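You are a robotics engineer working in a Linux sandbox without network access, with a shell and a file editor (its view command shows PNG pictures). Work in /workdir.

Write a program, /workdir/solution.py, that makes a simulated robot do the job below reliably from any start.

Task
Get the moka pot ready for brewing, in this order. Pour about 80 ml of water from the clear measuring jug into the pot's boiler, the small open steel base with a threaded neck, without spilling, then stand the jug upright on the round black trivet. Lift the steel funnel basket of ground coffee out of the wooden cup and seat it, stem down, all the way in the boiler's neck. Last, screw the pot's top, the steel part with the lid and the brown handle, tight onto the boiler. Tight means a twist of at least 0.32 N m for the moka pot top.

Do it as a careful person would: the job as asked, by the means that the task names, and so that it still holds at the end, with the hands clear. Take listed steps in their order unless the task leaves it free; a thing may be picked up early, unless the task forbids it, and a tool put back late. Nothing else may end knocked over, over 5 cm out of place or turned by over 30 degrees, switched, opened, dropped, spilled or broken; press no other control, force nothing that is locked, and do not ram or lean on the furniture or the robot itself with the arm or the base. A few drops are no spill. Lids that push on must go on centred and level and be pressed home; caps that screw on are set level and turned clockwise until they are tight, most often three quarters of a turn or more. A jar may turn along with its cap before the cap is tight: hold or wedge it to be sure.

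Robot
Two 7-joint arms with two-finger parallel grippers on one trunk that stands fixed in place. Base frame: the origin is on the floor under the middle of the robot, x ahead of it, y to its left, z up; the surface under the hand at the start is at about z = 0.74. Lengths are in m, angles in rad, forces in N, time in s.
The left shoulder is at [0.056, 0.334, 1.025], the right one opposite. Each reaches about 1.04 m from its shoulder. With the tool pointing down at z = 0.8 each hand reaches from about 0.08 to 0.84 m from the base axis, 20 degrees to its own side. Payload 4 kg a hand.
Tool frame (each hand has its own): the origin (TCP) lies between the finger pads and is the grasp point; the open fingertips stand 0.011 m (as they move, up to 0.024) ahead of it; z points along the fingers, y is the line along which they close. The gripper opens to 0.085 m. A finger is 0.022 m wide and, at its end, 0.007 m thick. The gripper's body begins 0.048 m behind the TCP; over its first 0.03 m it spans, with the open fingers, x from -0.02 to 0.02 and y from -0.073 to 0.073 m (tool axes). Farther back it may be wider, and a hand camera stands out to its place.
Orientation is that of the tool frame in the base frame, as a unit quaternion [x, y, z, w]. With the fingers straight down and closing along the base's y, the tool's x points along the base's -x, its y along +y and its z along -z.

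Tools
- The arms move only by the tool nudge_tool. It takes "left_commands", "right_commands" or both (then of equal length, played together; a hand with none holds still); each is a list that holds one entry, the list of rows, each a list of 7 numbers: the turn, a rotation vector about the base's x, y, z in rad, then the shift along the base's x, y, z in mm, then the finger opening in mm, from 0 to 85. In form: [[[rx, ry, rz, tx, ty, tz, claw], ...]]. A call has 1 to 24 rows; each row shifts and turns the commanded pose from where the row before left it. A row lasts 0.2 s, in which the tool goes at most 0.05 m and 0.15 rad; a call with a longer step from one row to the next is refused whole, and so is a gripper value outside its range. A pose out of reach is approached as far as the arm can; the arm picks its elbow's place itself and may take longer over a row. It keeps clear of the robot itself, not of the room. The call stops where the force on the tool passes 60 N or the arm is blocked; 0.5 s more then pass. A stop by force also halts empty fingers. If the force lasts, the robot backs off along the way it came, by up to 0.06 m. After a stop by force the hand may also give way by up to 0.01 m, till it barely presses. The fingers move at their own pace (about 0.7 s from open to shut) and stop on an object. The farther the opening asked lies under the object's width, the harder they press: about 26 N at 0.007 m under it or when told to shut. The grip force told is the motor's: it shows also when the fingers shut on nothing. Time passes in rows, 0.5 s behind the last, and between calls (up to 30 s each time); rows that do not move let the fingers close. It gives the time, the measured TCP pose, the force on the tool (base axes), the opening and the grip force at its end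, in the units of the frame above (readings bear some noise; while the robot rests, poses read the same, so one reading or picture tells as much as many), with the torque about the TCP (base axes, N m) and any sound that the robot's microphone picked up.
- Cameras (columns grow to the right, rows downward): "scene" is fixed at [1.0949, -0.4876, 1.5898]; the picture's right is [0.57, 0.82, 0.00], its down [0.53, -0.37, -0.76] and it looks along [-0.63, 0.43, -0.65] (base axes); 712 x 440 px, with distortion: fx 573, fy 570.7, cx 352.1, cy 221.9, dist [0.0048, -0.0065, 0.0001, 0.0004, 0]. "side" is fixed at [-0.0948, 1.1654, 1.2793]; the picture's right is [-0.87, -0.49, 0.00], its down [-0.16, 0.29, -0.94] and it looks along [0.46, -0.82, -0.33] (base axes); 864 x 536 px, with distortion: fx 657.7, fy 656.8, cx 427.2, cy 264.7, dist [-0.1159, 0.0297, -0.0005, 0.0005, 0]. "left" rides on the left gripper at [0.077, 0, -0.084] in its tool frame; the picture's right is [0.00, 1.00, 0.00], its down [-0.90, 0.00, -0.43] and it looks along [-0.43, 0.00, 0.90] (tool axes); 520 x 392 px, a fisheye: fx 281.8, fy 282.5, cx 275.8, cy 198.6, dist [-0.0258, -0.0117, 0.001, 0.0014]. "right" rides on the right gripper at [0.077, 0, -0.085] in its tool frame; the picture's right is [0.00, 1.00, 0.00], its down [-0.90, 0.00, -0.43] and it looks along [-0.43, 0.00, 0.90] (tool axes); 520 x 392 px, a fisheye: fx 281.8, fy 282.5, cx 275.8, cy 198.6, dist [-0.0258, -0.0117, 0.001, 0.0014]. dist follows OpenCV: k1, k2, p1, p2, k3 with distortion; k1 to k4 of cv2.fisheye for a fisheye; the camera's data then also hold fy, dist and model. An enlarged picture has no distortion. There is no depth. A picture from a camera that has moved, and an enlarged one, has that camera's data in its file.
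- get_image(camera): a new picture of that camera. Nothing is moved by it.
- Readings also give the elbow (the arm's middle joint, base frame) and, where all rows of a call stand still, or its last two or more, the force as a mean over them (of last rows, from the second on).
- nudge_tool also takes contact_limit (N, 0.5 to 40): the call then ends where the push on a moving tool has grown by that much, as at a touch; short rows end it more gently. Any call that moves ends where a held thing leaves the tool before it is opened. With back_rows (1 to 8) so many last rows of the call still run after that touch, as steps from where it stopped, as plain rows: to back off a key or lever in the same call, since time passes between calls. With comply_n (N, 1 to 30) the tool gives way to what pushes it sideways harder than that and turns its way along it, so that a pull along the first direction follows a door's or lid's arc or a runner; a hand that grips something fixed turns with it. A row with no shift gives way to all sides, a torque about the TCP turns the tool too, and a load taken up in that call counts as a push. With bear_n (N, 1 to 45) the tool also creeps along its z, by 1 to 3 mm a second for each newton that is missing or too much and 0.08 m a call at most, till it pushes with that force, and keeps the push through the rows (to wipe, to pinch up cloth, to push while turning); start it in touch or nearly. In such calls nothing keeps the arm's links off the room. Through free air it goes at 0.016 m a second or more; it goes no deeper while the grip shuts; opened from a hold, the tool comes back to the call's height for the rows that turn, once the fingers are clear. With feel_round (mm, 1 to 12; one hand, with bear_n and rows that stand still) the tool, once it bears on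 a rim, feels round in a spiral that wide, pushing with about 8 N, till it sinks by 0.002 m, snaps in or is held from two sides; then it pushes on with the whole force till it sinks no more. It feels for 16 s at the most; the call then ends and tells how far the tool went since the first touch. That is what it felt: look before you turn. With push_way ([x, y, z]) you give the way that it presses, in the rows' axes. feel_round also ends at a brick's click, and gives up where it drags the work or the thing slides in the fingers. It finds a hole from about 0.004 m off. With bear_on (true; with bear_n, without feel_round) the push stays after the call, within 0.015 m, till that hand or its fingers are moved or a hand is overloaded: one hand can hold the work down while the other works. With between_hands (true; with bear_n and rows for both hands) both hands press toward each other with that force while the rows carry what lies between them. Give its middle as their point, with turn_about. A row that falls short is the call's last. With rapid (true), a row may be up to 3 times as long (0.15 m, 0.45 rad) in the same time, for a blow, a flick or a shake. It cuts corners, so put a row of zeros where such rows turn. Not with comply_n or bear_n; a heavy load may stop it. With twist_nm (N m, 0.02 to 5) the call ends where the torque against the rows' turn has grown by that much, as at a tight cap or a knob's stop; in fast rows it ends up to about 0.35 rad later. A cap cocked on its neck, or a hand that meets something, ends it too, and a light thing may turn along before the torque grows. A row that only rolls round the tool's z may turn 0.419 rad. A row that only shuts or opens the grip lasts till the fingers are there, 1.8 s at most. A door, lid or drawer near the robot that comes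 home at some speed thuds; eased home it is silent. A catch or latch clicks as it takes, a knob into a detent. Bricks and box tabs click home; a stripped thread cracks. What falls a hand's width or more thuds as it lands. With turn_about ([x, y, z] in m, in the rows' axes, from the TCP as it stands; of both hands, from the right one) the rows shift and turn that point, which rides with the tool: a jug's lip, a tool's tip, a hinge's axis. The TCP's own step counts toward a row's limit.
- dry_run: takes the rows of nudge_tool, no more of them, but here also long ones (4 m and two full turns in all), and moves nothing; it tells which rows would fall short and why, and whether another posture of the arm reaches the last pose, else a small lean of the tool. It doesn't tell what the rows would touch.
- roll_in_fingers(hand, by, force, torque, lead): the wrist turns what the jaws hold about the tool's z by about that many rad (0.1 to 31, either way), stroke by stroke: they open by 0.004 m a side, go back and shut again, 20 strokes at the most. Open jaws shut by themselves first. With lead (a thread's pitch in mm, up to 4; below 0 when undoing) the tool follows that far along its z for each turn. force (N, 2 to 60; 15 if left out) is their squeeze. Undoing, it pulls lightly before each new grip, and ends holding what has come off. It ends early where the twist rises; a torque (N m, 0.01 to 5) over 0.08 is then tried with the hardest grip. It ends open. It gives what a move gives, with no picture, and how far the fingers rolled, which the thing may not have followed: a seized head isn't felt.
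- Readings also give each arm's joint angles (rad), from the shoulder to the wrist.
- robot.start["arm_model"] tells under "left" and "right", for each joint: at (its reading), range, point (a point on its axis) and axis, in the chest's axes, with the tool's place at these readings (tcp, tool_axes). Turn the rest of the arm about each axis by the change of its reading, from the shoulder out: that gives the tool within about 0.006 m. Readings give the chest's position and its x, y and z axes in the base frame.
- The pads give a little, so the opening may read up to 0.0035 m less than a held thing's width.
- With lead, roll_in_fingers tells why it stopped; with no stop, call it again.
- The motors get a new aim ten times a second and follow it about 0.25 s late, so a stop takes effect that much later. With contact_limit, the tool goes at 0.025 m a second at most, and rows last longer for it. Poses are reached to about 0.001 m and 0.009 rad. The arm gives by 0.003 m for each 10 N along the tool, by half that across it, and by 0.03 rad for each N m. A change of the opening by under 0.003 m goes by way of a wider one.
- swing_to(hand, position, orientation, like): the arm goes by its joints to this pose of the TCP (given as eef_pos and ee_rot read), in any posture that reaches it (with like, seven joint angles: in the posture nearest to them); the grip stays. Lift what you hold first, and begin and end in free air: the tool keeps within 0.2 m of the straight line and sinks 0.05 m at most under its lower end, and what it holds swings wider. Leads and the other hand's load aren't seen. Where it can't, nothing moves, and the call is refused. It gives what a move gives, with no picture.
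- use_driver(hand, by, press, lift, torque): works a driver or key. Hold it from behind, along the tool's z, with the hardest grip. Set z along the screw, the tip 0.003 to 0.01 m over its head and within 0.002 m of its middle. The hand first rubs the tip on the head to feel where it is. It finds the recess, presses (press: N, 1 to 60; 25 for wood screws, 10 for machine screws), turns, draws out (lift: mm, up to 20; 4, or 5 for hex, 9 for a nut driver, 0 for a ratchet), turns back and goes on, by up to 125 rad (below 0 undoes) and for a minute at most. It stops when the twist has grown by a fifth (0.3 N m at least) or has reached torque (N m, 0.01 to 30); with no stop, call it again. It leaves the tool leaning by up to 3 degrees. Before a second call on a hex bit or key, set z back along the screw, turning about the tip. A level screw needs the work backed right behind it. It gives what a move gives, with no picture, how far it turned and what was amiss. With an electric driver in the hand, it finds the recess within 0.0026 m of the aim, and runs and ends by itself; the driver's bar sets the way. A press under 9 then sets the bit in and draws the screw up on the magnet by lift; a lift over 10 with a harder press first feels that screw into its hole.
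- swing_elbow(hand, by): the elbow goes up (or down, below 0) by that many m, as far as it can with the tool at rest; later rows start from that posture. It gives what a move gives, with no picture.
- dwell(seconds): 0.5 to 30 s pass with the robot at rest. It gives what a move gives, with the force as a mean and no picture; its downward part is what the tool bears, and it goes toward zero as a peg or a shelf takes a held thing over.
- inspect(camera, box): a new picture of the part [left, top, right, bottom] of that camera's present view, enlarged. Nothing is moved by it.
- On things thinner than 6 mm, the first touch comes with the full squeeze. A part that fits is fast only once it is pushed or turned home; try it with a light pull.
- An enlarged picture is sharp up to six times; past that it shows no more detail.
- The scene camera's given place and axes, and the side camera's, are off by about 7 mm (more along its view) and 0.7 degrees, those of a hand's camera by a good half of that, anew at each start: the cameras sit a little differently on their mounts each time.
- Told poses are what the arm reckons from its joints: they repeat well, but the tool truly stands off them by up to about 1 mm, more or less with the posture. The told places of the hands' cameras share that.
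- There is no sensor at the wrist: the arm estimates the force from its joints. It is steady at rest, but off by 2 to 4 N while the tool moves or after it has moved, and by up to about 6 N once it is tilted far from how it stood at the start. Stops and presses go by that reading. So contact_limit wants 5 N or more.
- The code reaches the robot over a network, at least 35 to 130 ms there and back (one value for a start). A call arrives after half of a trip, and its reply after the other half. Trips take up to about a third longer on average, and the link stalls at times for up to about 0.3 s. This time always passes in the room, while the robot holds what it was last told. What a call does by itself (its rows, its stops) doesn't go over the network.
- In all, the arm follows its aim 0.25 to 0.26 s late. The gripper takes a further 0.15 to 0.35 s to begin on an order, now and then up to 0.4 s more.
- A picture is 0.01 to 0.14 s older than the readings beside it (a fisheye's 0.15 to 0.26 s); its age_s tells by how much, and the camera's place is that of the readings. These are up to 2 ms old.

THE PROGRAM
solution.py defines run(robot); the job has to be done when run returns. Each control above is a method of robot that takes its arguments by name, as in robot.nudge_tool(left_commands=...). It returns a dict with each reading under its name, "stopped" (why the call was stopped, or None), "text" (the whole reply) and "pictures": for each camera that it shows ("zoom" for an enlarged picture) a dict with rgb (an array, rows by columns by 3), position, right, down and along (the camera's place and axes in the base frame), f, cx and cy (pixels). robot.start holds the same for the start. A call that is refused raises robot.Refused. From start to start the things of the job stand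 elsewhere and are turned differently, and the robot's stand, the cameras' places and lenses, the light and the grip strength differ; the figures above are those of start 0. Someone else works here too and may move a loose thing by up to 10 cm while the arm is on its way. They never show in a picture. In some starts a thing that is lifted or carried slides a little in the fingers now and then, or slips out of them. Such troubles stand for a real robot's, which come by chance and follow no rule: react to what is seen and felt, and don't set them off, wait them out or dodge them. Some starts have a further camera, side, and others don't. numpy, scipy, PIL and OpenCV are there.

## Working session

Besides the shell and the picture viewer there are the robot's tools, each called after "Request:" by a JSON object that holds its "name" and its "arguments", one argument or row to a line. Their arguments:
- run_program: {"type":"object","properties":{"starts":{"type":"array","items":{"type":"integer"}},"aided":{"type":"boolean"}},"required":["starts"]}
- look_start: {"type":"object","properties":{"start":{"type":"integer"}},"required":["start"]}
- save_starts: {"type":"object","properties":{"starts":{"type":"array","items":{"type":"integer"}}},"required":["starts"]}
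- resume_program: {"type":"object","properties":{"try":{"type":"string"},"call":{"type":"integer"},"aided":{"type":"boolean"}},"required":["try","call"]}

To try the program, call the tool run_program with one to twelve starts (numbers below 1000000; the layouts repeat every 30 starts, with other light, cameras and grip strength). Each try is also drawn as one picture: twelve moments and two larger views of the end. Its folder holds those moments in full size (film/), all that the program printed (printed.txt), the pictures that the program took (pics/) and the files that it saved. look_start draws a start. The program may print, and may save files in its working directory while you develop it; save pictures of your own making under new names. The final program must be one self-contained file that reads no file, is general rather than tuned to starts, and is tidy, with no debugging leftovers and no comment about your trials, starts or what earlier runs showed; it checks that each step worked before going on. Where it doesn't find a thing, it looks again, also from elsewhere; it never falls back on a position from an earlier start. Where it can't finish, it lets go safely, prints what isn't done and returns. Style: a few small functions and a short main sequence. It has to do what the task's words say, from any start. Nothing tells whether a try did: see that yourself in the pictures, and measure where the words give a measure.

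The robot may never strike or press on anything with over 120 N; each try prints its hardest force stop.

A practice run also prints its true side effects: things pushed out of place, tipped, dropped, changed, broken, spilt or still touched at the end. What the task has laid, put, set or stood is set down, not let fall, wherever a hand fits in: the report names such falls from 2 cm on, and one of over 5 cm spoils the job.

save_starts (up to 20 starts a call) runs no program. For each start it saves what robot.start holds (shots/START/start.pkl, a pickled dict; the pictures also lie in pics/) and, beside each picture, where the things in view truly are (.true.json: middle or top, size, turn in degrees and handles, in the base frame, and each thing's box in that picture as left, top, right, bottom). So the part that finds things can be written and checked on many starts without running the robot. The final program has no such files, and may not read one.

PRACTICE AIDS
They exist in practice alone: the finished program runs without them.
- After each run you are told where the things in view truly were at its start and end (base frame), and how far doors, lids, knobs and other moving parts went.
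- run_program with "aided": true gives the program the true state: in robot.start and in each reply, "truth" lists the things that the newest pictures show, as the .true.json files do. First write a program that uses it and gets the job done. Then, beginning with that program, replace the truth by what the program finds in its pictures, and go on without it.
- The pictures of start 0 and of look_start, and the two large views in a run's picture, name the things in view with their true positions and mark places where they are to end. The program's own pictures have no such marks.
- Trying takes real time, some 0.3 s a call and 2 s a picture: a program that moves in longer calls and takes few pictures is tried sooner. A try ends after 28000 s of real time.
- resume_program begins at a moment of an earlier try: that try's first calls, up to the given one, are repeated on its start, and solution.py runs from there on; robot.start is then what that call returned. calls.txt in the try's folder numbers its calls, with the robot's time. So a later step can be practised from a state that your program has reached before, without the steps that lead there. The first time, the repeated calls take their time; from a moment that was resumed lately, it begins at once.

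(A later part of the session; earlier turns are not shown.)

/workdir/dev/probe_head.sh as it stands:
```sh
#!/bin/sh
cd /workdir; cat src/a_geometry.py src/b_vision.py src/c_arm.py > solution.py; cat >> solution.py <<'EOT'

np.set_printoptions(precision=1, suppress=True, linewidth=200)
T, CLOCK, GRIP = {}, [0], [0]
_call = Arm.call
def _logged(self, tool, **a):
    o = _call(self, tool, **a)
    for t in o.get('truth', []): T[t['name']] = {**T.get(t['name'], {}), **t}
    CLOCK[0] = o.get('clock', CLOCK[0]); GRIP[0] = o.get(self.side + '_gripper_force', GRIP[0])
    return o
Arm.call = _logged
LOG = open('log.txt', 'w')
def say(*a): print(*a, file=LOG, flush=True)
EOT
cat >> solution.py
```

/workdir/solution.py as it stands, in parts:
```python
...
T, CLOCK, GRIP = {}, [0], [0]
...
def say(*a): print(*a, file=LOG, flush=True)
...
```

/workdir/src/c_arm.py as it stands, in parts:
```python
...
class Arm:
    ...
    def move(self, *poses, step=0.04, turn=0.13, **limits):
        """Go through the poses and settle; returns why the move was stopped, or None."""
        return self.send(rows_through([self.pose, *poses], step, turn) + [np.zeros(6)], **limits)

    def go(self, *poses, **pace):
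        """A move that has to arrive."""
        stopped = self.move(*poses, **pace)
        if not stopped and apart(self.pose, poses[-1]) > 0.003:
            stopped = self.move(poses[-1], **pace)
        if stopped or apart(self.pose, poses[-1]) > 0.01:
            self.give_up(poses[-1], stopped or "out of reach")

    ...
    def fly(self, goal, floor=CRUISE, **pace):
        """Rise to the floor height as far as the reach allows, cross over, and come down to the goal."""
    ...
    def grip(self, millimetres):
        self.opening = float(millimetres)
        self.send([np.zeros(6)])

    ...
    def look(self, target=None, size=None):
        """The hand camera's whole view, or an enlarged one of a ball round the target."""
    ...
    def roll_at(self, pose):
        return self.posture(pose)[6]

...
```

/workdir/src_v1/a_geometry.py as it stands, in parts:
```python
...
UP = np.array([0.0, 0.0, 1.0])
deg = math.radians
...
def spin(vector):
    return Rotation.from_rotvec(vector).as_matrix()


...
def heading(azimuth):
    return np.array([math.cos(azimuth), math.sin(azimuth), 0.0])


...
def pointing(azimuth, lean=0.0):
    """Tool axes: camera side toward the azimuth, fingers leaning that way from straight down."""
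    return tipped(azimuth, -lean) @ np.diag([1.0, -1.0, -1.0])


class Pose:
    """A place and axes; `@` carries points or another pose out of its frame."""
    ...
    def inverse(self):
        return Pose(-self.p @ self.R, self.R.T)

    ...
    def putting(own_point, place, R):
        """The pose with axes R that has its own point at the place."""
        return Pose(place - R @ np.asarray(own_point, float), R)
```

View /tmp/m.png

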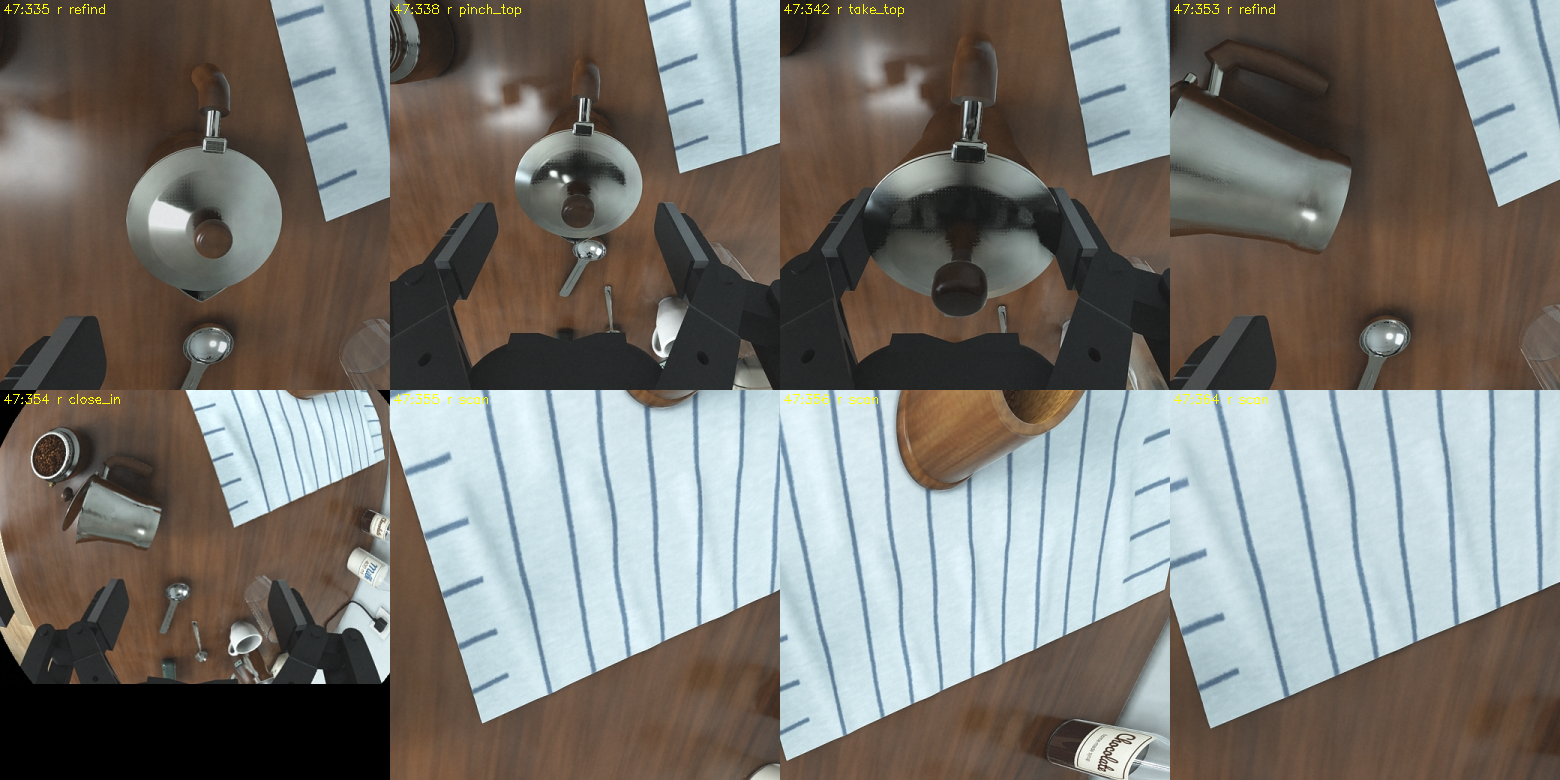

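```bash
cd /workdir; dev/probe_head.sh <<'EOF'
def run(robot):
    arm = Arm(robot, "right")
    for t in robot.start["truth"]: T[t['name']] = t
    def lid(): return np.array(T['moka pot lid']['centre']) - UP * 0.004
    def take():
        t = T['moka pot top']; g = Pose(lid() - 0.014 * UP, pointing(deg(t['yaw'] + 180)))
        if abs(arm.roll_at(g)) > 1.6: g = Pose(g.p, pointing(deg(t['yaw'])))
        arm.holding = None; arm.opening = 85.0
        arm.fly(g + UP * 0.05, floor=0.98); arm.go(g, step=0.01); arm.grip(0); arm.holding = 'top'
    def note(what, s): say(what, 't', round(CLOCK[0], 1), 'z', round(arm.pose.p[2] - 0.818, 3), 'rel', (arm.pose.inverse() @ lid()) * 1000, 'tilt', T['moka pot top']['tilt'], 'w', arm.width, 'F', GRIP[0], (s or '')[:60])
    take(); note('grip', None)
    home = arm.pose
    path = [home.p + UP * 0.04, home.p + UP * 0.09] + [[0.42, -0.1, 0.91], [0.42, -0.3, 0.95], [0.58, -0.2, 0.95], [0.5, -0.1, 0.91]] * 3
    for p in path:
        s = arm.move(Pose(p, home.R), step=0.02)
        note('leg', s)
        if s: break
EOF
```

```text
(no output)
```

Request:
{"name": "run_program", "arguments": {
  "starts": [32,40,47,61,62,63,64,65,66,67,68,69],
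  "aided": true
}}

```text
start 32: the program ran to its end; ended at 42 s after 18 calls; force stops 0; side effects: moka top is still touched; picture: runs/030_start32/film.png
truly, at the start (base frame, m): measuring jug middle [0.444, -0.148, 0.812], turned -172.0 degrees; moka boiler middle [0.535, 0.122, 0.771], turned -100.0 degrees; trivet top [0.393, 0.114, 0.754], turned -93.0 degrees; coffee funnel basket middle [0.842, 0.104, 0.8], turned -33.0 degrees; moka boiler neck top [0.536, 0.125, 0.746], turned 26.0 degrees; moka pot lid middle [0.63, -0.15, 0.836], turned to -0.0 degrees (shut 0.0, open 112.0); moka pot top middle [0.63, -0.131, 0.787], turned -90.0 degrees; trivet middle [0.393, 0.114, 0.747], turned -93.0 degrees
truly, at the end (base frame, m): measuring jug middle [0.336, -0.159, 0.812], turned -123.0 degrees; moka boiler middle [0.535, 0.122, 0.771], turned -100.0 degrees; trivet top [0.393, 0.114, 0.754], turned -93.0 degrees; coffee funnel basket middle [0.842, 0.104, 0.8], turned -33.0 degrees; moka boiler neck top [0.536, 0.125, 0.746], turned 26.0 degrees; moka pot lid middle [0.5, -0.1, 0.928], turned to -0.0 degrees (shut 0.0, open 112.0); moka pot top middle [0.5, -0.081, 0.88], turned -90.0 degrees; trivet middle [0.393, 0.114, 0.747], turned -93.0 degrees; steel measuring spoon middle [0.637, -0.332, 0.743], turned 75.0 degrees; tall tumbler middle [0.81, -0.31, 0.798], turned -90.0 degrees; wooden grounds cup middle [0.837, 0.101, 0.778], turned -70.0 degrees; teaspoon middle [0.695, -0.44, 0.747], turned -80.0 degrees; espresso cup middle [0.78, -0.42, 0.768], turned -120.0 degrees
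truly, parts that move: moka pot lid turns from 0 (shut) to 112 (open) degrees: -0 at the start, -0 to -0 on the way, -0 at the end; frother switch slides from 0 (shut) to 8 (open) mm: 0 at the start, 0 to 0 on the way, 0 at the end

start 40: the program ran to its end; ended at 42 s after 18 calls; force stops 0; side effects: moka top is still touched; moka lid is still touched; picture: runs/030_start40/film.png
truly, at the start (base frame, m): measuring jug middle [0.355, -0.396, 0.812], turned 47.0 degrees; moka boiler middle [0.269, -0.08, 0.771], turned 167.0 degrees; trivet top [0.486, 0.391, 0.754], turned 107.0 degrees; coffee funnel basket middle [0.742, 0.054, 0.8], turned -33.0 degrees; moka boiler neck top [0.272, -0.081, 0.746], turned -66.0 degrees; moka pot lid middle [0.53, -0.2, 0.836], turned to -0.0 degrees (shut 0.0, open 112.0); moka pot top middle [0.53, -0.181, 0.787], turned -90.0 degrees; steel measuring spoon middle [0.537, -0.382, 0.743], turned 75.0 degrees
truly, at the end (base frame, m): measuring jug middle [0.355, -0.396, 0.812], turned 47.0 degrees; moka boiler middle [0.269, -0.08, 0.771], turned 167.0 degrees; trivet top [0.486, 0.391, 0.754], turned 107.0 degrees; coffee funnel basket middle [0.742, 0.054, 0.8], turned -33.0 degrees; moka boiler neck top [0.272, -0.081, 0.746], turned -66.0 degrees; moka pot lid middle [0.5, -0.1, 0.925], turned to -0.0 degrees (shut 0.0, open 112.0); moka pot top middle [0.502, -0.083, 0.876], turned -87.0 degrees; steel measuring spoon middle [0.537, -0.382, 0.743], turned 75.0 degrees; wooden grounds cup middle [0.737, 0.051, 0.778], turned -70.0 degrees; jar lid middle [0.731, 0.158, 0.863], turned 8.0 degrees; striped tea towel middle [0.784, 0.029, 0.741], its own corners [[0.493, 0.097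, 0.741], [0.64, -0.231, 0.741], [1.084, -0.028, 0.741], [0.8, 0.152, 0.741]], 92% lying open; tall tumbler middle [0.71, -0.36, 0.798], turned -90.0 degrees; coffee bean jar middle [0.731, 0.158, 0.805], turned 8.0 degrees; espresso cup middle [0.68, -0.47, 0.768], turned -120.0 degrees
truly, parts that move: moka pot lid turns from 0 (shut) to 112 (open) degrees: -0 at the start, -0 to -0 on the way, -0 at the end; frother switch slides from 0 (shut) to 8 (open) mm: 0 at the start, 0 to 0 on the way, 0 at the end

start 47: the program ran to its end; ended at 41 s after 18 calls; force stops 0; side effects: moka top is still touched; picture: runs/030_start47/film.png
truly, at the start (base frame, m): measuring jug middle [0.396, -0.262, 0.812], turned -7.0 degrees; moka boiler middle [0.435, -0.11, 0.771], turned -105.0 degrees; trivet top [0.436, 0.477, 0.754], turned 32.0 degrees; coffee funnel basket middle [0.792, 0.054, 0.8], turned -33.0 degrees; moka boiler neck top [0.436, -0.107, 0.746], turned 21.0 degrees; moka pot lid middle [0.58, -0.2, 0.836], turned to -0.0 degrees (shut 0.0, open 112.0); moka pot top middle [0.58, -0.181, 0.787], turned -90.0 degrees; jar lid middle [0.781, 0.158, 0.863], turned 8.0 degrees; steel measuring spoon middle [0.587, -0.383, 0.743], turned 75.0 degrees; coffee bean jar middle [0.781, 0.158, 0.805], turned 8.0 degrees; wooden grounds cup middle [0.787, 0.051, 0.778], turned -70.0 degrees
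truly, at the end (base frame, m): measuring jug middle [0.36, -0.372, 0.812], turned -44.0 degrees; moka boiler middle [0.435, -0.11, 0.771], turned -105.0 degrees; trivet top [0.436, 0.477, 0.754], turned 32.0 degrees; coffee funnel basket middle [0.792, 0.054, 0.8], turned -33.0 degrees; moka boiler neck top [0.436, -0.107, 0.746], turned 21.0 degrees; moka pot lid middle [0.5, -0.1, 0.925], turned to -0.0 degrees (shut 0.0, open 112.0); moka pot top middle [0.5, -0.082, 0.875], turned -90.0 degrees; steel measuring spoon middle [0.587, -0.383, 0.743], turned 75.0 degrees; wooden grounds cup middle [0.787, 0.051, 0.778], turned -70.0 degrees; jar lid middle [0.781, 0.158, 0.863], turned 8.0 degrees; tall tumbler middle [0.76, -0.36, 0.798], turned -90.0 degrees; striped tea towel middle [0.834, 0.029, 0.741], its own corners [[0.543, 0.096, 0.741], [0.69, -0.231, 0.741], [1.134, -0.029, 0.741], [0.85, 0.152, 0.741]], 92% lying open; coffee bean jar middle [0.781, 0.158, 0.805], turned 8.0 degrees
truly, parts that move: moka pot lid turns from 0 (shut) to 112 (open) degrees: -0 at the start, -0 to -0 on the way, -0 at the end; frother switch slides from 0 (shut) to 8 (open) mm: 0 at the start, 0 to 0 on the way, 0 at the end

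start 61: the program ran to its end; ended at 46 s after 18 calls; force stops 0; side effects: moka top is still touched; picture: runs/030_start61/film.png
truly, at the start (base frame, m): measuring jug middle [0.395, -0.369, 0.812], turned -100.0 degrees; moka boiler middle [0.35, -0.203, 0.771], turned 118.0 degrees; trivet top [0.346, 0.363, 0.754], turned -147.0 degrees; coffee funnel basket middle [0.792, 0.054, 0.8], turned -33.0 degrees; moka boiler neck top [0.352, -0.206, 0.746], turned -116.0 degrees; moka pot lid middle [0.58, -0.2, 0.836], turned to -0.0 degrees (shut 0.0, open 112.0); moka pot top middle [0.58, -0.181, 0.787], turned -90.0 degrees; jar lid middle [0.781, 0.158, 0.863], turned 8.0 degrees
truly, at the end (base frame, m): measuring jug middle [0.38, -0.394, 0.812], turned -88.0 degrees; moka boiler middle [0.35, -0.203, 0.771], turned 118.0 degrees; trivet top [0.346, 0.363, 0.754], turned -147.0 degrees; coffee funnel basket middle [0.792, 0.054, 0.8], turned -33.0 degrees; moka boiler neck top [0.352, -0.206, 0.746], turned -116.0 degrees; moka pot lid middle [0.5, -0.101, 0.928], turned to -0.0 degrees (shut 0.0, open 112.0); moka pot top middle [0.5, -0.078, 0.881], turned -90.0 degrees; steel measuring spoon middle [0.587, -0.383, 0.743], turned 75.0 degrees; wooden grounds cup middle [0.787, 0.051, 0.778], turned -70.0 degrees; jar lid middle [0.781, 0.158, 0.863], turned 8.0 degrees; tall tumbler middle [0.76, -0.36, 0.798], turned -90.0 degrees; striped tea towel middle [0.834, 0.029, 0.741], its own corners [[0.543, 0.096, 0.741], [0.69, -0.231, 0.741], [1.134, -0.029, 0.741], [0.85, 0.152, 0.741]], 92% lying open; coffee bean jar middle [0.781, 0.158, 0.805], turned 8.0 degrees
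truly, parts that move: moka pot lid turns from 0 (shut) to 112 (open) degrees: -0 at the start, -0 to -0 on the way, -0 at the end; frother switch slides from 0 (shut) to 8 (open) mm: 0 at the start, 0 to 0 on the way, 0 at the end

start 62: the program ran to its end; ended at 42 s after 18 calls; force stops 0; side effects: moka top is still touched; picture: runs/030_start62/film.png
truly, at the start (base frame, m): measuring jug middle [0.443, -0.148, 0.812], turned -172.0 degrees; moka boiler middle [0.535, 0.122, 0.771], turned -100.0 degrees; trivet top [0.393, 0.114, 0.754], turned -93.0 degrees; coffee funnel basket middle [0.842, 0.104, 0.8], turned -33.0 degrees; moka boiler neck top [0.536, 0.125, 0.746], turned 26.0 degrees; moka pot lid middle [0.63, -0.15, 0.836], turned to -0.0 degrees (shut 0.0, open 112.0); trivet middle [0.393, 0.114, 0.747], turned -93.0 degrees; moka pot top middle [0.63, -0.131, 0.787], turned -90.0 degrees; jar lid middle [0.831, 0.208, 0.863], turned 8.0 degrees
truly, at the end (base frame, m): measuring jug middle [0.338, -0.157, 0.812], turned -122.0 degrees; moka boiler middle [0.535, 0.122, 0.771], turned -100.0 degrees; trivet top [0.393, 0.114, 0.754], turned -93.0 degrees; coffee funnel basket middle [0.842, 0.104, 0.8], turned -33.0 degrees; moka boiler neck top [0.536, 0.125, 0.746], turned 26.0 degrees; moka pot lid middle [0.5, -0.1, 0.928], turned to -0.0 degrees (shut 0.0, open 112.0); moka pot top middle [0.5, -0.081, 0.879], turned -90.0 degrees; trivet middle [0.393, 0.114, 0.747], turned -93.0 degrees; steel measuring spoon middle [0.637, -0.333, 0.743], turned 75.0 degrees; tall tumbler middle [0.81, -0.31, 0.798], turned -90.0 degrees; wooden grounds cup middle [0.837, 0.101, 0.778], turned -70.0 degrees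; jar lid middle [0.831, 0.208, 0.863], turned 8.0 degrees; teaspoon middle [0.695, -0.44, 0.747], turned -80.0 degrees; espresso cup middle [0.78, -0.42, 0.768], turned -120.0 degrees
truly, parts that move: moka pot lid turns from 0 (shut) to 112 (open) degrees: -0 at the start, -0 to -0 on the way, -0 at the end; frother switch slides from 0 (shut) to 8 (open) mm: 0 at the start, 0 to 0 on the way, 0 at the end

start 63: the program ran to its end; ended at 41 s after 18 calls; force stops 0; side effects: moka top is still touched; picture: runs/030_start63/film.png
truly, at the start (base frame, m): measuring jug middle [0.355, -0.287, 0.812], turned -89.0 degrees; moka boiler middle [0.393, 0.152, 0.771], turned -171.0 degrees; trivet top [0.296, 0.363, 0.754], turned -95.0 degrees; coffee funnel basket middle [0.742, 0.154, 0.8], turned -33.0 degrees; moka boiler neck top [0.396, 0.152, 0.746], turned -45.0 degrees; moka pot lid middle [0.53, -0.1, 0.836], turned to -0.0 degrees (shut 0.0, open 112.0); moka pot top middle [0.53, -0.081, 0.787], turned -90.0 degrees; steel measuring spoon middle [0.537, -0.282, 0.743], turned 75.0 degrees; tall tumbler middle [0.71, -0.26, 0.798], turned -90.0 degrees; trivet middle [0.296, 0.363, 0.747], turned -95.0 degrees; jar lid middle [0.731, 0.258, 0.863], turned 8.0 degrees
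truly, at the end (base frame, m): measuring jug middle [0.322, -0.326, 0.812], turned -118.0 degrees; moka boiler middle [0.393, 0.152, 0.771], turned -171.0 degrees; trivet top [0.296, 0.363, 0.754], turned -95.0 degrees; coffee funnel basket middle [0.742, 0.154, 0.8], turned -33.0 degrees; moka boiler neck top [0.396, 0.152, 0.746], turned -45.0 degrees; moka pot lid middle [0.499, -0.098, 0.923], turned to -0.0 degrees (shut 0.0, open 112.0); moka pot top middle [0.505, -0.082, 0.873], turned -95.0 degrees; steel measuring spoon middle [0.537, -0.282, 0.743], turned 75.0 degrees; tall tumbler middle [0.71, -0.26, 0.798], turned -90.0 degrees; espresso cup middle [0.68, -0.37, 0.768], turned -120.0 degrees; teaspoon middle [0.595, -0.39, 0.747], turned -80.0 degrees; wooden grounds cup middle [0.737, 0.151, 0.778], turned -70.0 degrees; striped tea towel middle [0.784, 0.129, 0.741], its own corners [[0.493, 0.197, 0.741], [0.64, -0.131, 0.741], [1.084, 0.072, 0.741], [0.8, 0.252, 0.741]], 92% lying open; trivet middle [0.296, 0.363, 0.747], turned -95.0 degrees; battery milk frother middle [0.525, -0.499, 0.753], turned -90.0 degrees; jar lid middle [0.731, 0.258, 0.863], turned 8.0 degrees
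truly, parts that move: moka pot lid turns from 0 (shut) to 112 (open) degrees: -0 at the start, -0 to -0 on the way, -0 at the end; frother switch slides from 0 (shut) to 8 (open) mm: 0 at the start, 0 to 0 on the way, 0 at the end; frother whisk turns from 0 (shut) to 360 (open) degrees: -0 at the start, -0 to -0 on the way, -0 at the end

start 64: the program crashed; ended at 9 s after 4 calls; force stops 1, the hardest at 70 N; side effects: moka lid is still touched; picture: runs/030_start64/film.png
truly, at the start (base frame, m): measuring jug middle [0.378, -0.146, 0.812], turned 170.0 degrees; moka boiler middle [0.32, 0.078, 0.771], turned 41.0 degrees; trivet top [0.317, 0.404, 0.754], turned 149.0 degrees; coffee funnel basket middle [0.742, 0.104, 0.8], turned -33.0 degrees; moka boiler neck top [0.318, 0.076, 0.746], turned 168.0 degrees; moka pot lid middle [0.53, -0.15, 0.836], turned to -0.0 degrees (shut 0.0, open 112.0); moka pot top middle [0.53, -0.131, 0.787], turned -90.0 degrees; trivet middle [0.317, 0.404, 0.747], turned 149.0 degrees; jar lid middle [0.731, 0.208, 0.863], turned 8.0 degrees; steel measuring spoon middle [0.537, -0.332, 0.743], turned 75.0 degrees
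truly, at the end (base frame, m): measuring jug middle [0.369, -0.138, 0.817], turned 172.0 degrees; moka boiler middle [0.32, 0.078, 0.771], turned 41.0 degrees; trivet top [0.317, 0.404, 0.754], turned 149.0 degrees; coffee funnel basket middle [0.742, 0.104, 0.8], turned -33.0 degrees; moka boiler neck top [0.318, 0.076, 0.746], turned 168.0 degrees; moka pot lid middle [0.537, -0.148, 0.836], turned to -0.0 degrees (shut 0.0, open 112.0); moka pot top middle [0.536, -0.129, 0.788], turned -90.0 degrees; steel measuring spoon middle [0.537, -0.332, 0.743], turned 75.0 degrees; tall tumbler middle [0.71, -0.31, 0.798], turned -90.0 degrees; espresso cup middle [0.68, -0.42, 0.768], turned -120.0 degrees; wooden grounds cup middle [0.737, 0.101, 0.778], turned -70.0 degrees; teaspoon middle [0.595, -0.44, 0.747], turned -80.0 degrees; striped tea towel middle [0.784, 0.079, 0.741], its own corners [[0.493, 0.146, 0.741], [0.64, -0.181, 0.741], [1.084, 0.021, 0.741], [0.8, 0.202, 0.741]], 92% lying open; trivet middle [0.317, 0.404, 0.747], turned 149.0 degrees; jar lid middle [0.731, 0.208, 0.863], turned 8.0 degrees; coffee bean jar middle [0.731, 0.208, 0.805], turned 8.0 degrees
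truly, parts that move: moka pot lid turns from 0 (shut) to 112 (open) degrees: -0 at the start, -0 to -0 on the way, -0 at the end
Traceback (most recent call last):
  File "solution.py", line 518, in run
    take(); note('grip', None)
    ~~~~^^
  File "solution.py", line 516, in take
    arm.fly(g + UP * 0.05, floor=0.98); arm.go(g, step=0.01); arm.grip(0); arm.holding = 'top'
                                        ~~~~~~^^^^^^^^^^^^^^
  File "solution.py", line 339, in go
    self.give_up(poses[-1], stopped or "out of reach")
    ~~~~~~~~~~~~^^^^^^^^^^^^^^^^^^^^^^^^^^^^^^^^^^^^^^
  File "solution.py", line 343, in give_up
    raise Setback(f"the {self.side} hand does not get where it should ({why})")
<run_path>.Setback: the right hand does not get where it should (stopped in row 3 (right hand): the force on the tool passed its limit at 70 N (the readings are from after the stop); the commanded pose is now the measured one)

start 65: the program ran to its end; ended at 42 s after 18 calls; force stops 0; side effects: moka top is still touched; picture: runs/030_start65/film.png
truly, at the start (base frame, m): measuring jug middle [0.32, -0.549, 0.812], turned 177.0 degrees; moka boiler middle [0.428, 0.003, 0.771], turned -12.0 degrees; trivet top [0.362, 0.47, 0.754], turned -165.0 degrees; coffee funnel basket middle [0.742, 0.054, 0.8], turned -33.0 degrees; moka boiler neck top [0.425, 0.004, 0.746], turned 114.0 degrees; jar lid middle [0.731, 0.158, 0.863], turned 8.0 degrees; moka pot lid middle [0.53, -0.2, 0.836], turned to -0.0 degrees (shut 0.0, open 112.0); coffee bean jar middle [0.731, 0.158, 0.805], turned 8.0 degrees; moka pot top middle [0.53, -0.181, 0.787], turned -90.0 degrees; wooden grounds cup middle [0.737, 0.051, 0.778], turned -70.0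 degrees; trivet middle [0.362, 0.47, 0.747], turned -165.0 degrees; steel measuring spoon middle [0.537, -0.382, 0.743], turned 75.0 degrees; coffee mill head middle [0.864, 0.183, 0.784], turned 130.0 degrees; striped tea towel middle [0.784, 0.029, 0.741], its own corners [[0.493, 0.097, 0.741], [0.64, -0.231, 0.741], [1.084, -0.028, 0.741], [0.8, 0.152, 0.741]], 92% lying open
truly, at the end (base frame, m): measuring jug middle [0.32, -0.549, 0.812], turned 177.0 degrees; moka boiler middle [0.428, 0.003, 0.771], turned -12.0 degrees; trivet top [0.362, 0.47, 0.754], turned -165.0 degrees; coffee funnel basket middle [0.742, 0.054, 0.8], turned -33.0 degrees; moka boiler neck top [0.425, 0.004, 0.746], turned 114.0 degrees; moka pot lid middle [0.501, -0.1, 0.925], turned to -0.0 degrees (shut 0.0, open 112.0); moka pot top middle [0.498, -0.082, 0.876], turned -89.0 degrees; jar lid middle [0.731, 0.158, 0.863], turned 8.0 degrees; steel measuring spoon middle [0.537, -0.382, 0.743], turned 75.0 degrees; wooden grounds cup middle [0.737, 0.051, 0.778], turned -70.0 degrees; coffee bean jar middle [0.731, 0.158, 0.805], turned 8.0 degrees; striped tea towel middle [0.784, 0.029, 0.741], its own corners [[0.493, 0.097, 0.741], [0.64, -0.231, 0.741], [1.084, -0.028, 0.741], [0.8, 0.152, 0.741]], 92% lying open; tall tumbler middle [0.71, -0.36, 0.798], turned -90.0 degrees; trivet middle [0.362, 0.47, 0.747], turned -165.0 degrees; espresso cup middle [0.68, -0.47, 0.768], turned -120.0 degrees; coffee mill head middle [0.864, 0.183, 0.784], turned 130.0 degrees
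truly, parts that move: moka pot lid turns from 0 (shut) to 112 (open) degrees: -0 at the start, -0 to -0 on the way, -0 at the end; frother switch slides from 0 (shut) to 8 (open) mm: 0 at the start, 0 to 0 on the way, 0 at the end

start 66: the program ran to its end; ended at 42 s after 18 calls; force stops 0; side effects: moka top is still touched; picture: runs/030_start66/film.png
truly, at the start (base frame, m): measuring jug middle [0.409, -0.455, 0.812], turned -24.0 degrees; moka boiler middle [0.379, -0.085, 0.771], turned 106.0 degrees; trivet top [0.418, 0.17, 0.754], turned 85.0 degrees; coffee funnel basket middle [0.792, 0.104, 0.8], turned -33.0 degrees; moka boiler neck top [0.38, -0.088, 0.746], turned -127.0 degrees; moka pot lid middle [0.58, -0.15, 0.836], turned to -0.0 degrees (shut 0.0, open 112.0); moka pot top middle [0.58, -0.131, 0.787], turned -90.0 degrees; trivet middle [0.418, 0.17, 0.747], turned 85.0 degrees; steel measuring spoon middle [0.587, -0.332, 0.743], turned 75.0 degrees
truly, at the end (base frame, m): measuring jug middle [0.409, -0.455, 0.812], turned -24.0 degrees; moka boiler middle [0.379, -0.085, 0.771], turned 106.0 degrees; trivet top [0.418, 0.17, 0.754], turned 85.0 degrees; coffee funnel basket middle [0.792, 0.104, 0.8], turned -33.0 degrees; moka boiler neck top [0.38, -0.088, 0.746], turned -127.0 degrees; moka pot lid middle [0.5, -0.101, 0.927], turned to -0.0 degrees (shut 0.0, open 112.0); moka pot top middle [0.5, -0.082, 0.878], turned -90.0 degrees; steel measuring spoon middle [0.587, -0.332, 0.743], turned 75.0 degrees; trivet middle [0.418, 0.17, 0.747], turned 85.0 degrees; tall tumbler middle [0.76, -0.31, 0.798], turned -90.0 degrees; wooden grounds cup middle [0.787, 0.101, 0.778], turned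 -70.0 degrees; striped tea towel middle [0.834, 0.079, 0.741], its own corners [[0.543, 0.147, 0.741], [0.69, -0.181, 0.741], [1.134, 0.022, 0.741], [0.85, 0.202, 0.741]], 92% lying open; espresso cup middle [0.73, -0.42, 0.768], turned -120.0 degrees; jar lid middle [0.781, 0.208, 0.863], turned 8.0 degrees; teaspoon middle [0.645, -0.44, 0.747], turned -80.0 degrees; coffee bean jar middle [0.781, 0.208, 0.805], turned 8.0 degrees
truly, parts that move: moka pot lid turns from 0 (shut) to 112 (open) degrees: -0 at the start, -0 to -0 on the way, -0 at the end; frother switch slides from 0 (shut) to 8 (open) mm: 0 at the start, 0 to 0 on the way, 0 at the end

start 67: the program ran to its end; ended at 43 s after 18 calls; force stops 0; side effects: moka top is still touched; picture: runs/030_start67/film.png
truly, at the start (base frame, m): measuring jug middle [0.375, -0.312, 0.812], turned -68.0 degrees; moka boiler middle [0.316, -0.03, 0.771], turned 18.0 degrees; trivet top [0.506, 0.445, 0.754], turned 86.0 degrees; coffee funnel basket middle [0.792, 0.054, 0.8], turned -33.0 degrees; moka boiler neck top [0.313, -0.031, 0.746], turned 145.0 degrees; moka pot lid middle [0.58, -0.2, 0.836], turned to -0.0 degrees (shut 0.0, open 112.0); moka pot top middle [0.58, -0.181, 0.787], turned -90.0 degrees; steel measuring spoon middle [0.587, -0.383, 0.743], turned 75.0 degrees; tall tumbler middle [0.76, -0.36, 0.798], turned -90.0 degrees; jar lid middle [0.781, 0.158, 0.863], turned 8.0 degrees; trivet middle [0.506, 0.445, 0.747], turned 86.0 degrees; espresso cup middle [0.73, -0.47, 0.768], turned -120.0 degrees; teaspoon middle [0.645, -0.49, 0.747], turned -80.0 degrees
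truly, at the end (base frame, m): measuring jug middle [0.347, -0.369, 0.812], turned -92.0 degrees; moka boiler middle [0.316, -0.03, 0.771], turned 18.0 degrees; trivet top [0.506, 0.445, 0.754], turned 86.0 degrees; coffee funnel basket middle [0.792, 0.054, 0.8], turned -33.0 degrees; moka boiler neck top [0.313, -0.031, 0.746], turned 145.0 degrees; moka pot lid middle [0.5, -0.1, 0.926], turned to -0.0 degrees (shut 0.0, open 112.0); moka pot top middle [0.5, -0.083, 0.876], turned -86.0 degrees; steel measuring spoon middle [0.587, -0.383, 0.743], turned 75.0 degrees; wooden grounds cup middle [0.787, 0.051, 0.778], turned -70.0 degrees; jar lid middle [0.781, 0.158, 0.863], turned 8.0 degrees; tall tumbler middle [0.76, -0.36, 0.798], turned -90.0 degrees; striped tea towel middle [0.834, 0.029, 0.741], its own corners [[0.543, 0.096, 0.741], [0.69, -0.231, 0.741], [1.134, -0.029, 0.741], [0.85, 0.152, 0.741]], 92% lying open; coffee bean jar middle [0.781, 0.158, 0.805], turned 8.0 degrees; trivet middle [0.506, 0.445, 0.747], turned 86.0 degrees
truly, parts that move: moka pot lid turns from 0 (shut) to 112 (open) degrees: -0 at the start, -0 to -0 on the way, -0 at the end; frother switch slides from 0 (shut) to 8 (open) mm: 0 at the start, 0 to 0 on the way, 0 at the end

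start 68: the program ran to its end; ended at 41 s after 18 calls; force stops 0; side effects: moka top is still touched; picture: runs/030_start68/film.png
truly, at the start (base frame, m): measuring jug middle [0.366, -0.209, 0.812], turned 141.0 degrees; moka boiler middle [0.307, -0.035, 0.771], turned -111.0 degrees; trivet top [0.352, 0.29, 0.754], turned 34.0 degrees; coffee funnel basket middle [0.742, 0.154, 0.8], turned -33.0 degrees; moka boiler neck top [0.308, -0.032, 0.746], turned 16.0 degrees; moka pot lid middle [0.53, -0.1, 0.836], turned to -0.0 degrees (shut 0.0, open 112.0); steel measuring spoon middle [0.537, -0.282, 0.743], turned 75.0 degrees; moka pot top middle [0.53, -0.081, 0.787], turned -90.0 degrees; trivet middle [0.352, 0.29, 0.747], turned 34.0 degrees; tall tumbler middle [0.71, -0.26, 0.798], turned -90.0 degrees; teaspoon middle [0.595, -0.39, 0.747], turned -80.0 degrees; espresso cup middle [0.68, -0.37, 0.768], turned -120.0 degrees; jar lid middle [0.731, 0.258, 0.863], turned 8.0 degrees; frother switch middle [0.525, -0.51, 0.769], slid to 0.0 (shut 0.0, open 0.008); battery milk frother middle [0.525, -0.499, 0.753], turned -90.0 degrees; steel milk jug middle [0.71, -0.5, 0.795], turned -130.0 degrees
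truly, at the end (base frame, m): measuring jug middle [0.331, -0.311, 0.812], turned 89.0 degrees; moka boiler middle [0.307, -0.035, 0.771], turned -111.0 degrees; trivet top [0.352, 0.29, 0.754], turned 34.0 degrees; coffee funnel basket middle [0.742, 0.154, 0.8], turned -33.0 degrees; moka boiler neck top [0.308, -0.032, 0.746], turned 16.0 degrees; moka pot lid middle [0.5, -0.1, 0.928], turned to -0.0 degrees (shut 0.0, open 112.0); moka pot top middle [0.499, -0.08, 0.879], turned -90.0 degrees; steel measuring spoon middle [0.537, -0.282, 0.743], turned 75.0 degrees; tall tumbler middle [0.71, -0.26, 0.798], turned -90.0 degrees; trivet middle [0.352, 0.29, 0.747], turned 34.0 degrees; espresso cup middle [0.68, -0.37, 0.768], turned -120.0 degrees; teaspoon middle [0.595, -0.39, 0.747], turned -80.0 degrees; wooden grounds cup middle [0.737, 0.151, 0.778], turned -70.0 degrees; jar lid middle [0.731, 0.258, 0.863], turned 8.0 degrees; striped tea towel middle [0.784, 0.129, 0.741], its own corners [[0.493, 0.196, 0.741], [0.64, -0.131, 0.741], [1.084, 0.071, 0.741], [0.8, 0.252, 0.741]], 92% lying open; battery milk frother middle [0.525, -0.499, 0.753], turned -90.0 degrees
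truly, parts that move: moka pot lid turns from 0 (shut) to 112 (open) degrees: -0 at the start, -0 to -0 on the way, -0 at the end; frother switch slides from 0 (shut) to 8 (open) mm: 0 at the start, 0 to 0 on the way, 0 at the end

start 69: the program ran to its end; ended at 43 s after 18 calls; force stops 0; side effects: moka top is still touched; picture: runs/030_start69/film.png
truly, at the start (base frame, m): measuring jug middle [0.354, -0.185, 0.812], turned 147.0 degrees; moka boiler middle [0.357, -0.005, 0.771], turned 69.0 degrees; trivet top [0.402, 0.214, 0.754], turned 62.0 degrees; coffee funnel basket middle [0.792, 0.054, 0.8], turned -33.0 degrees; moka boiler neck top [0.356, -0.008, 0.746], turned -164.0 degrees; moka pot lid middle [0.58, -0.2, 0.836], turned to -0.0 degrees (shut 0.0, open 112.0); trivet middle [0.402, 0.214, 0.747], turned 62.0 degrees; jar lid middle [0.781, 0.158, 0.863], turned 8.0 degrees; moka pot top middle [0.58, -0.181, 0.787], turned -90.0 degrees; coffee bean jar middle [0.781, 0.158, 0.805], turned 8.0 degrees; steel measuring spoon middle [0.587, -0.383, 0.743], turned 75.0 degrees; wooden grounds cup middle [0.787, 0.051, 0.778], turned -70.0 degrees; tall tumbler middle [0.76, -0.36, 0.798], turned -90.0 degrees
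truly, at the end (base frame, m): measuring jug middle [0.33, -0.277, 0.812], turned 81.0 degrees; moka boiler middle [0.357, -0.005, 0.771], turned 69.0 degrees; trivet top [0.402, 0.214, 0.754], turned 62.0 degrees; coffee funnel basket middle [0.792, 0.054, 0.8], turned -33.0 degrees; moka boiler neck top [0.356, -0.008, 0.746], turned -164.0 degrees; moka pot lid middle [0.5, -0.101, 0.927], turned to -0.0 degrees (shut 0.0, open 112.0); moka pot top middle [0.5, -0.081, 0.879], turned -90.0 degrees; trivet middle [0.402, 0.214, 0.747], turned 62.0 degrees; jar lid middle [0.781, 0.158, 0.863], turned 8.0 degrees; steel measuring spoon middle [0.587, -0.383, 0.743], turned 75.0 degrees; wooden grounds cup middle [0.787, 0.051, 0.778], turned -70.0 degrees; coffee bean jar middle [0.781, 0.158, 0.805], turned 8.0 degrees; tall tumbler middle [0.76, -0.36, 0.798], turned -90.0 degrees; striped tea towel middle [0.834, 0.029, 0.741], its own corners [[0.543, 0.096, 0.741], [0.69, -0.231, 0.741], [1.134, -0.029, 0.741], [0.85, 0.152, 0.741]], 92% lying open
truly, parts that move: moka pot lid turns from 0 (shut) to 112 (open) degrees: -0 at the start, -0 to -0 on the way, -0 at the end; frother switch slides from 0 (shut) to 8 (open) mm: 0 at the start, 0 to 0 on the way, 0 at the end
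```

```bash
cd /workdir; for d in runs/030*; do echo "$d $(head -1 $d/log.txt | awk '{print $(NF-1), $NF}')"; sed 's/.*rel \[\(.*\)\] tilt \([0-9]*\).*/\1 \2/' $d/log.txt | awk '{printf "%.0f,%.0f/%s ", $1, $3, $4} END {print ""}'; done
```

```text
runs/030_start32 F 30.8
0,-14/0 0,-13/0 0,-14/0 -0,-13/0 0,-14/0 0,-14/0 -0,-14/0 0,-14/1 0,-14/0 1,-13/0 0,-13/0 -0,-14/0 -0,-14/1 0,-13/0 0,-13/0 
runs/030_start40 F 43.6
0,-14/0 0,-13/0 1,-14/0 1,-14/0 0,-14/0 0,-14/0 0,-14/0 -0,-11/4 0,-11/4 0,-12/4 -0,-11/4 -0,-12/4 -0,-12/4 -0,-11/4 0,-11/4 
runs/030_start47 F 21.5
0,-14/0 -0,-14/0 -0,-14/0 1,-11/3 -0,-11/2 -0,-11/2 -0,-11/2 0,-11/2 1,-11/2 1,-11/2 1,-11/2 0,-11/2 -0,-11/2 0,-11/2 0,-11/2 
runs/030_start61 F 24.6
-1,-14/0 -1,-14/0 -0,-14/0 -0,-14/0 -1,-13/3 -1,-13/3 -1,-13/4 -1,-13/3 -1,-14/5 -1,-14/5 -2,-14/5 -2,-14/5 -0,-14/5 -1,-14/5 -1,-14/5 
runs/030_start62 F 25.2
-0,-14/0 -0,-14/0 -0,-14/0 -1,-13/0 0,-14/0 -1,-14/0 -0,-14/0 -1,-14/0 -0,-14/0 -0,-14/0 0,-14/0 -1,-14/0 0,-14/0 -0,-14/0 0,-14/0 
runs/030_start63 F 29.5
-0,-14/0 -1,-14/0 0,-13/0 -0,-14/0 -0,-14/0 0,-13/0 -0,-14/0 -0,-14/0 1,-9/6 2,-9/6 3,-9/6 3,-8/6 3,-9/6 3,-9/7 3,-9/6 
runs/030_start64 

runs/030_start65 F 37.9
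-0,-13/0 -0,-13/0 -0,-13/0 0,-14/0 -0,-13/0 0,-14/0 0,-11/4 1,-11/4 0,-11/4 1,-11/4 1,-11/3 1,-11/4 1,-11/4 1,-11/3 0,-11/4 
runs/030_start66 F 27.6
0,-14/0 0,-14/0 0,-14/0 0,-14/0 0,-13/0 -0,-13/0 -0,-13/0 0,-13/0 -0,-13/0 0,-14/0 1,-13/0 1,-13/0 -0,-13/0 1,-13/0 0,-14/0 
runs/030_start67 F 35.5
0,-14/0 -0,-14/0 1,-14/0 0,-15/1 -0,-14/0 -1,-14/0 0,-15/1 -0,-14/0 0,-14/0 0,-14/1 -0,-14/1 -0,-15/1 0,-12/3 0,-12/3 0,-12/3 
runs/030_start68 F 41.5
0,-13/0 0,-14/0 1,-14/0 1,-14/0 1,-13/0 0,-13/0 1,-13/0 0,-13/0 0,-13/0 0,-14/0 0,-14/0 0,-13/0 1,-14/0 0,-13/0 -0,-14/0 
runs/030_start69 F 21.3
0,-14/0 -0,-13/0 -0,-14/0 -0,-14/0 0,-13/0 -0,-14/1 -0,-14/0 0,-14/0 0,-13/0 -0,-14/0 -0,-14/0 0,-14/0 0,-14/0 -1,-13/0 -0,-13/0 
```

```bash
cd /workdir; dev/probe_head.sh <<'EOF'
def run(robot):
    arm = Arm(robot, "right")
    for t in robot.start["truth"]: T[t['name']] = t
    top = np.array(T['moka pot top']['centre'])
    F = Pose([top[0] + 0.2174, top[1] + 0.2378, 0.828], spin(deg(12) * heading(deg(27 + 90))))
    g = Pose.putting([-0.003, 0, 0.0135], F.p, F.R @ pointing(deg(48), deg(69)))
    arm.wrist_flipped = True; arm.opening = 66.0
    arm.fly(g + UP * 0.07, floor=1.02); s = arm.move(g + UP * 0.02, step=0.02); s = arm.move(g, step=0.004, contact_limit=12); arm.grip(0); arm.holding = 'funnel'
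    def note(what, s):
        t = T['coffee funnel basket']
        say(what, 't', round(CLOCK[0], 1), 'z', round(arm.pose.p[2] - 0.818, 3), 'rel', (np.array(t['centre']) - arm.pose.p) * 1000, 'tilt', t['tilt'], 'w', arm.width, 'F', GRIP[0], (s or '')[:60])
    note('grip', s); arm.look(F.p, 0.05)
    home = arm.pose
    path = [home.p + UP * 0.03, home.p + UP * 0.07, home.p + UP * 0.15] + [[0.68, -0.02, 1.0], [0.72, 0.12, 1.0], [0.8, 0.06, 0.96]] * 4
    for p in path:
        s = arm.move(Pose(p, home.R), step=0.02)
        note('leg', s)
        if s: break
EOF
```

```text
(no output)
```

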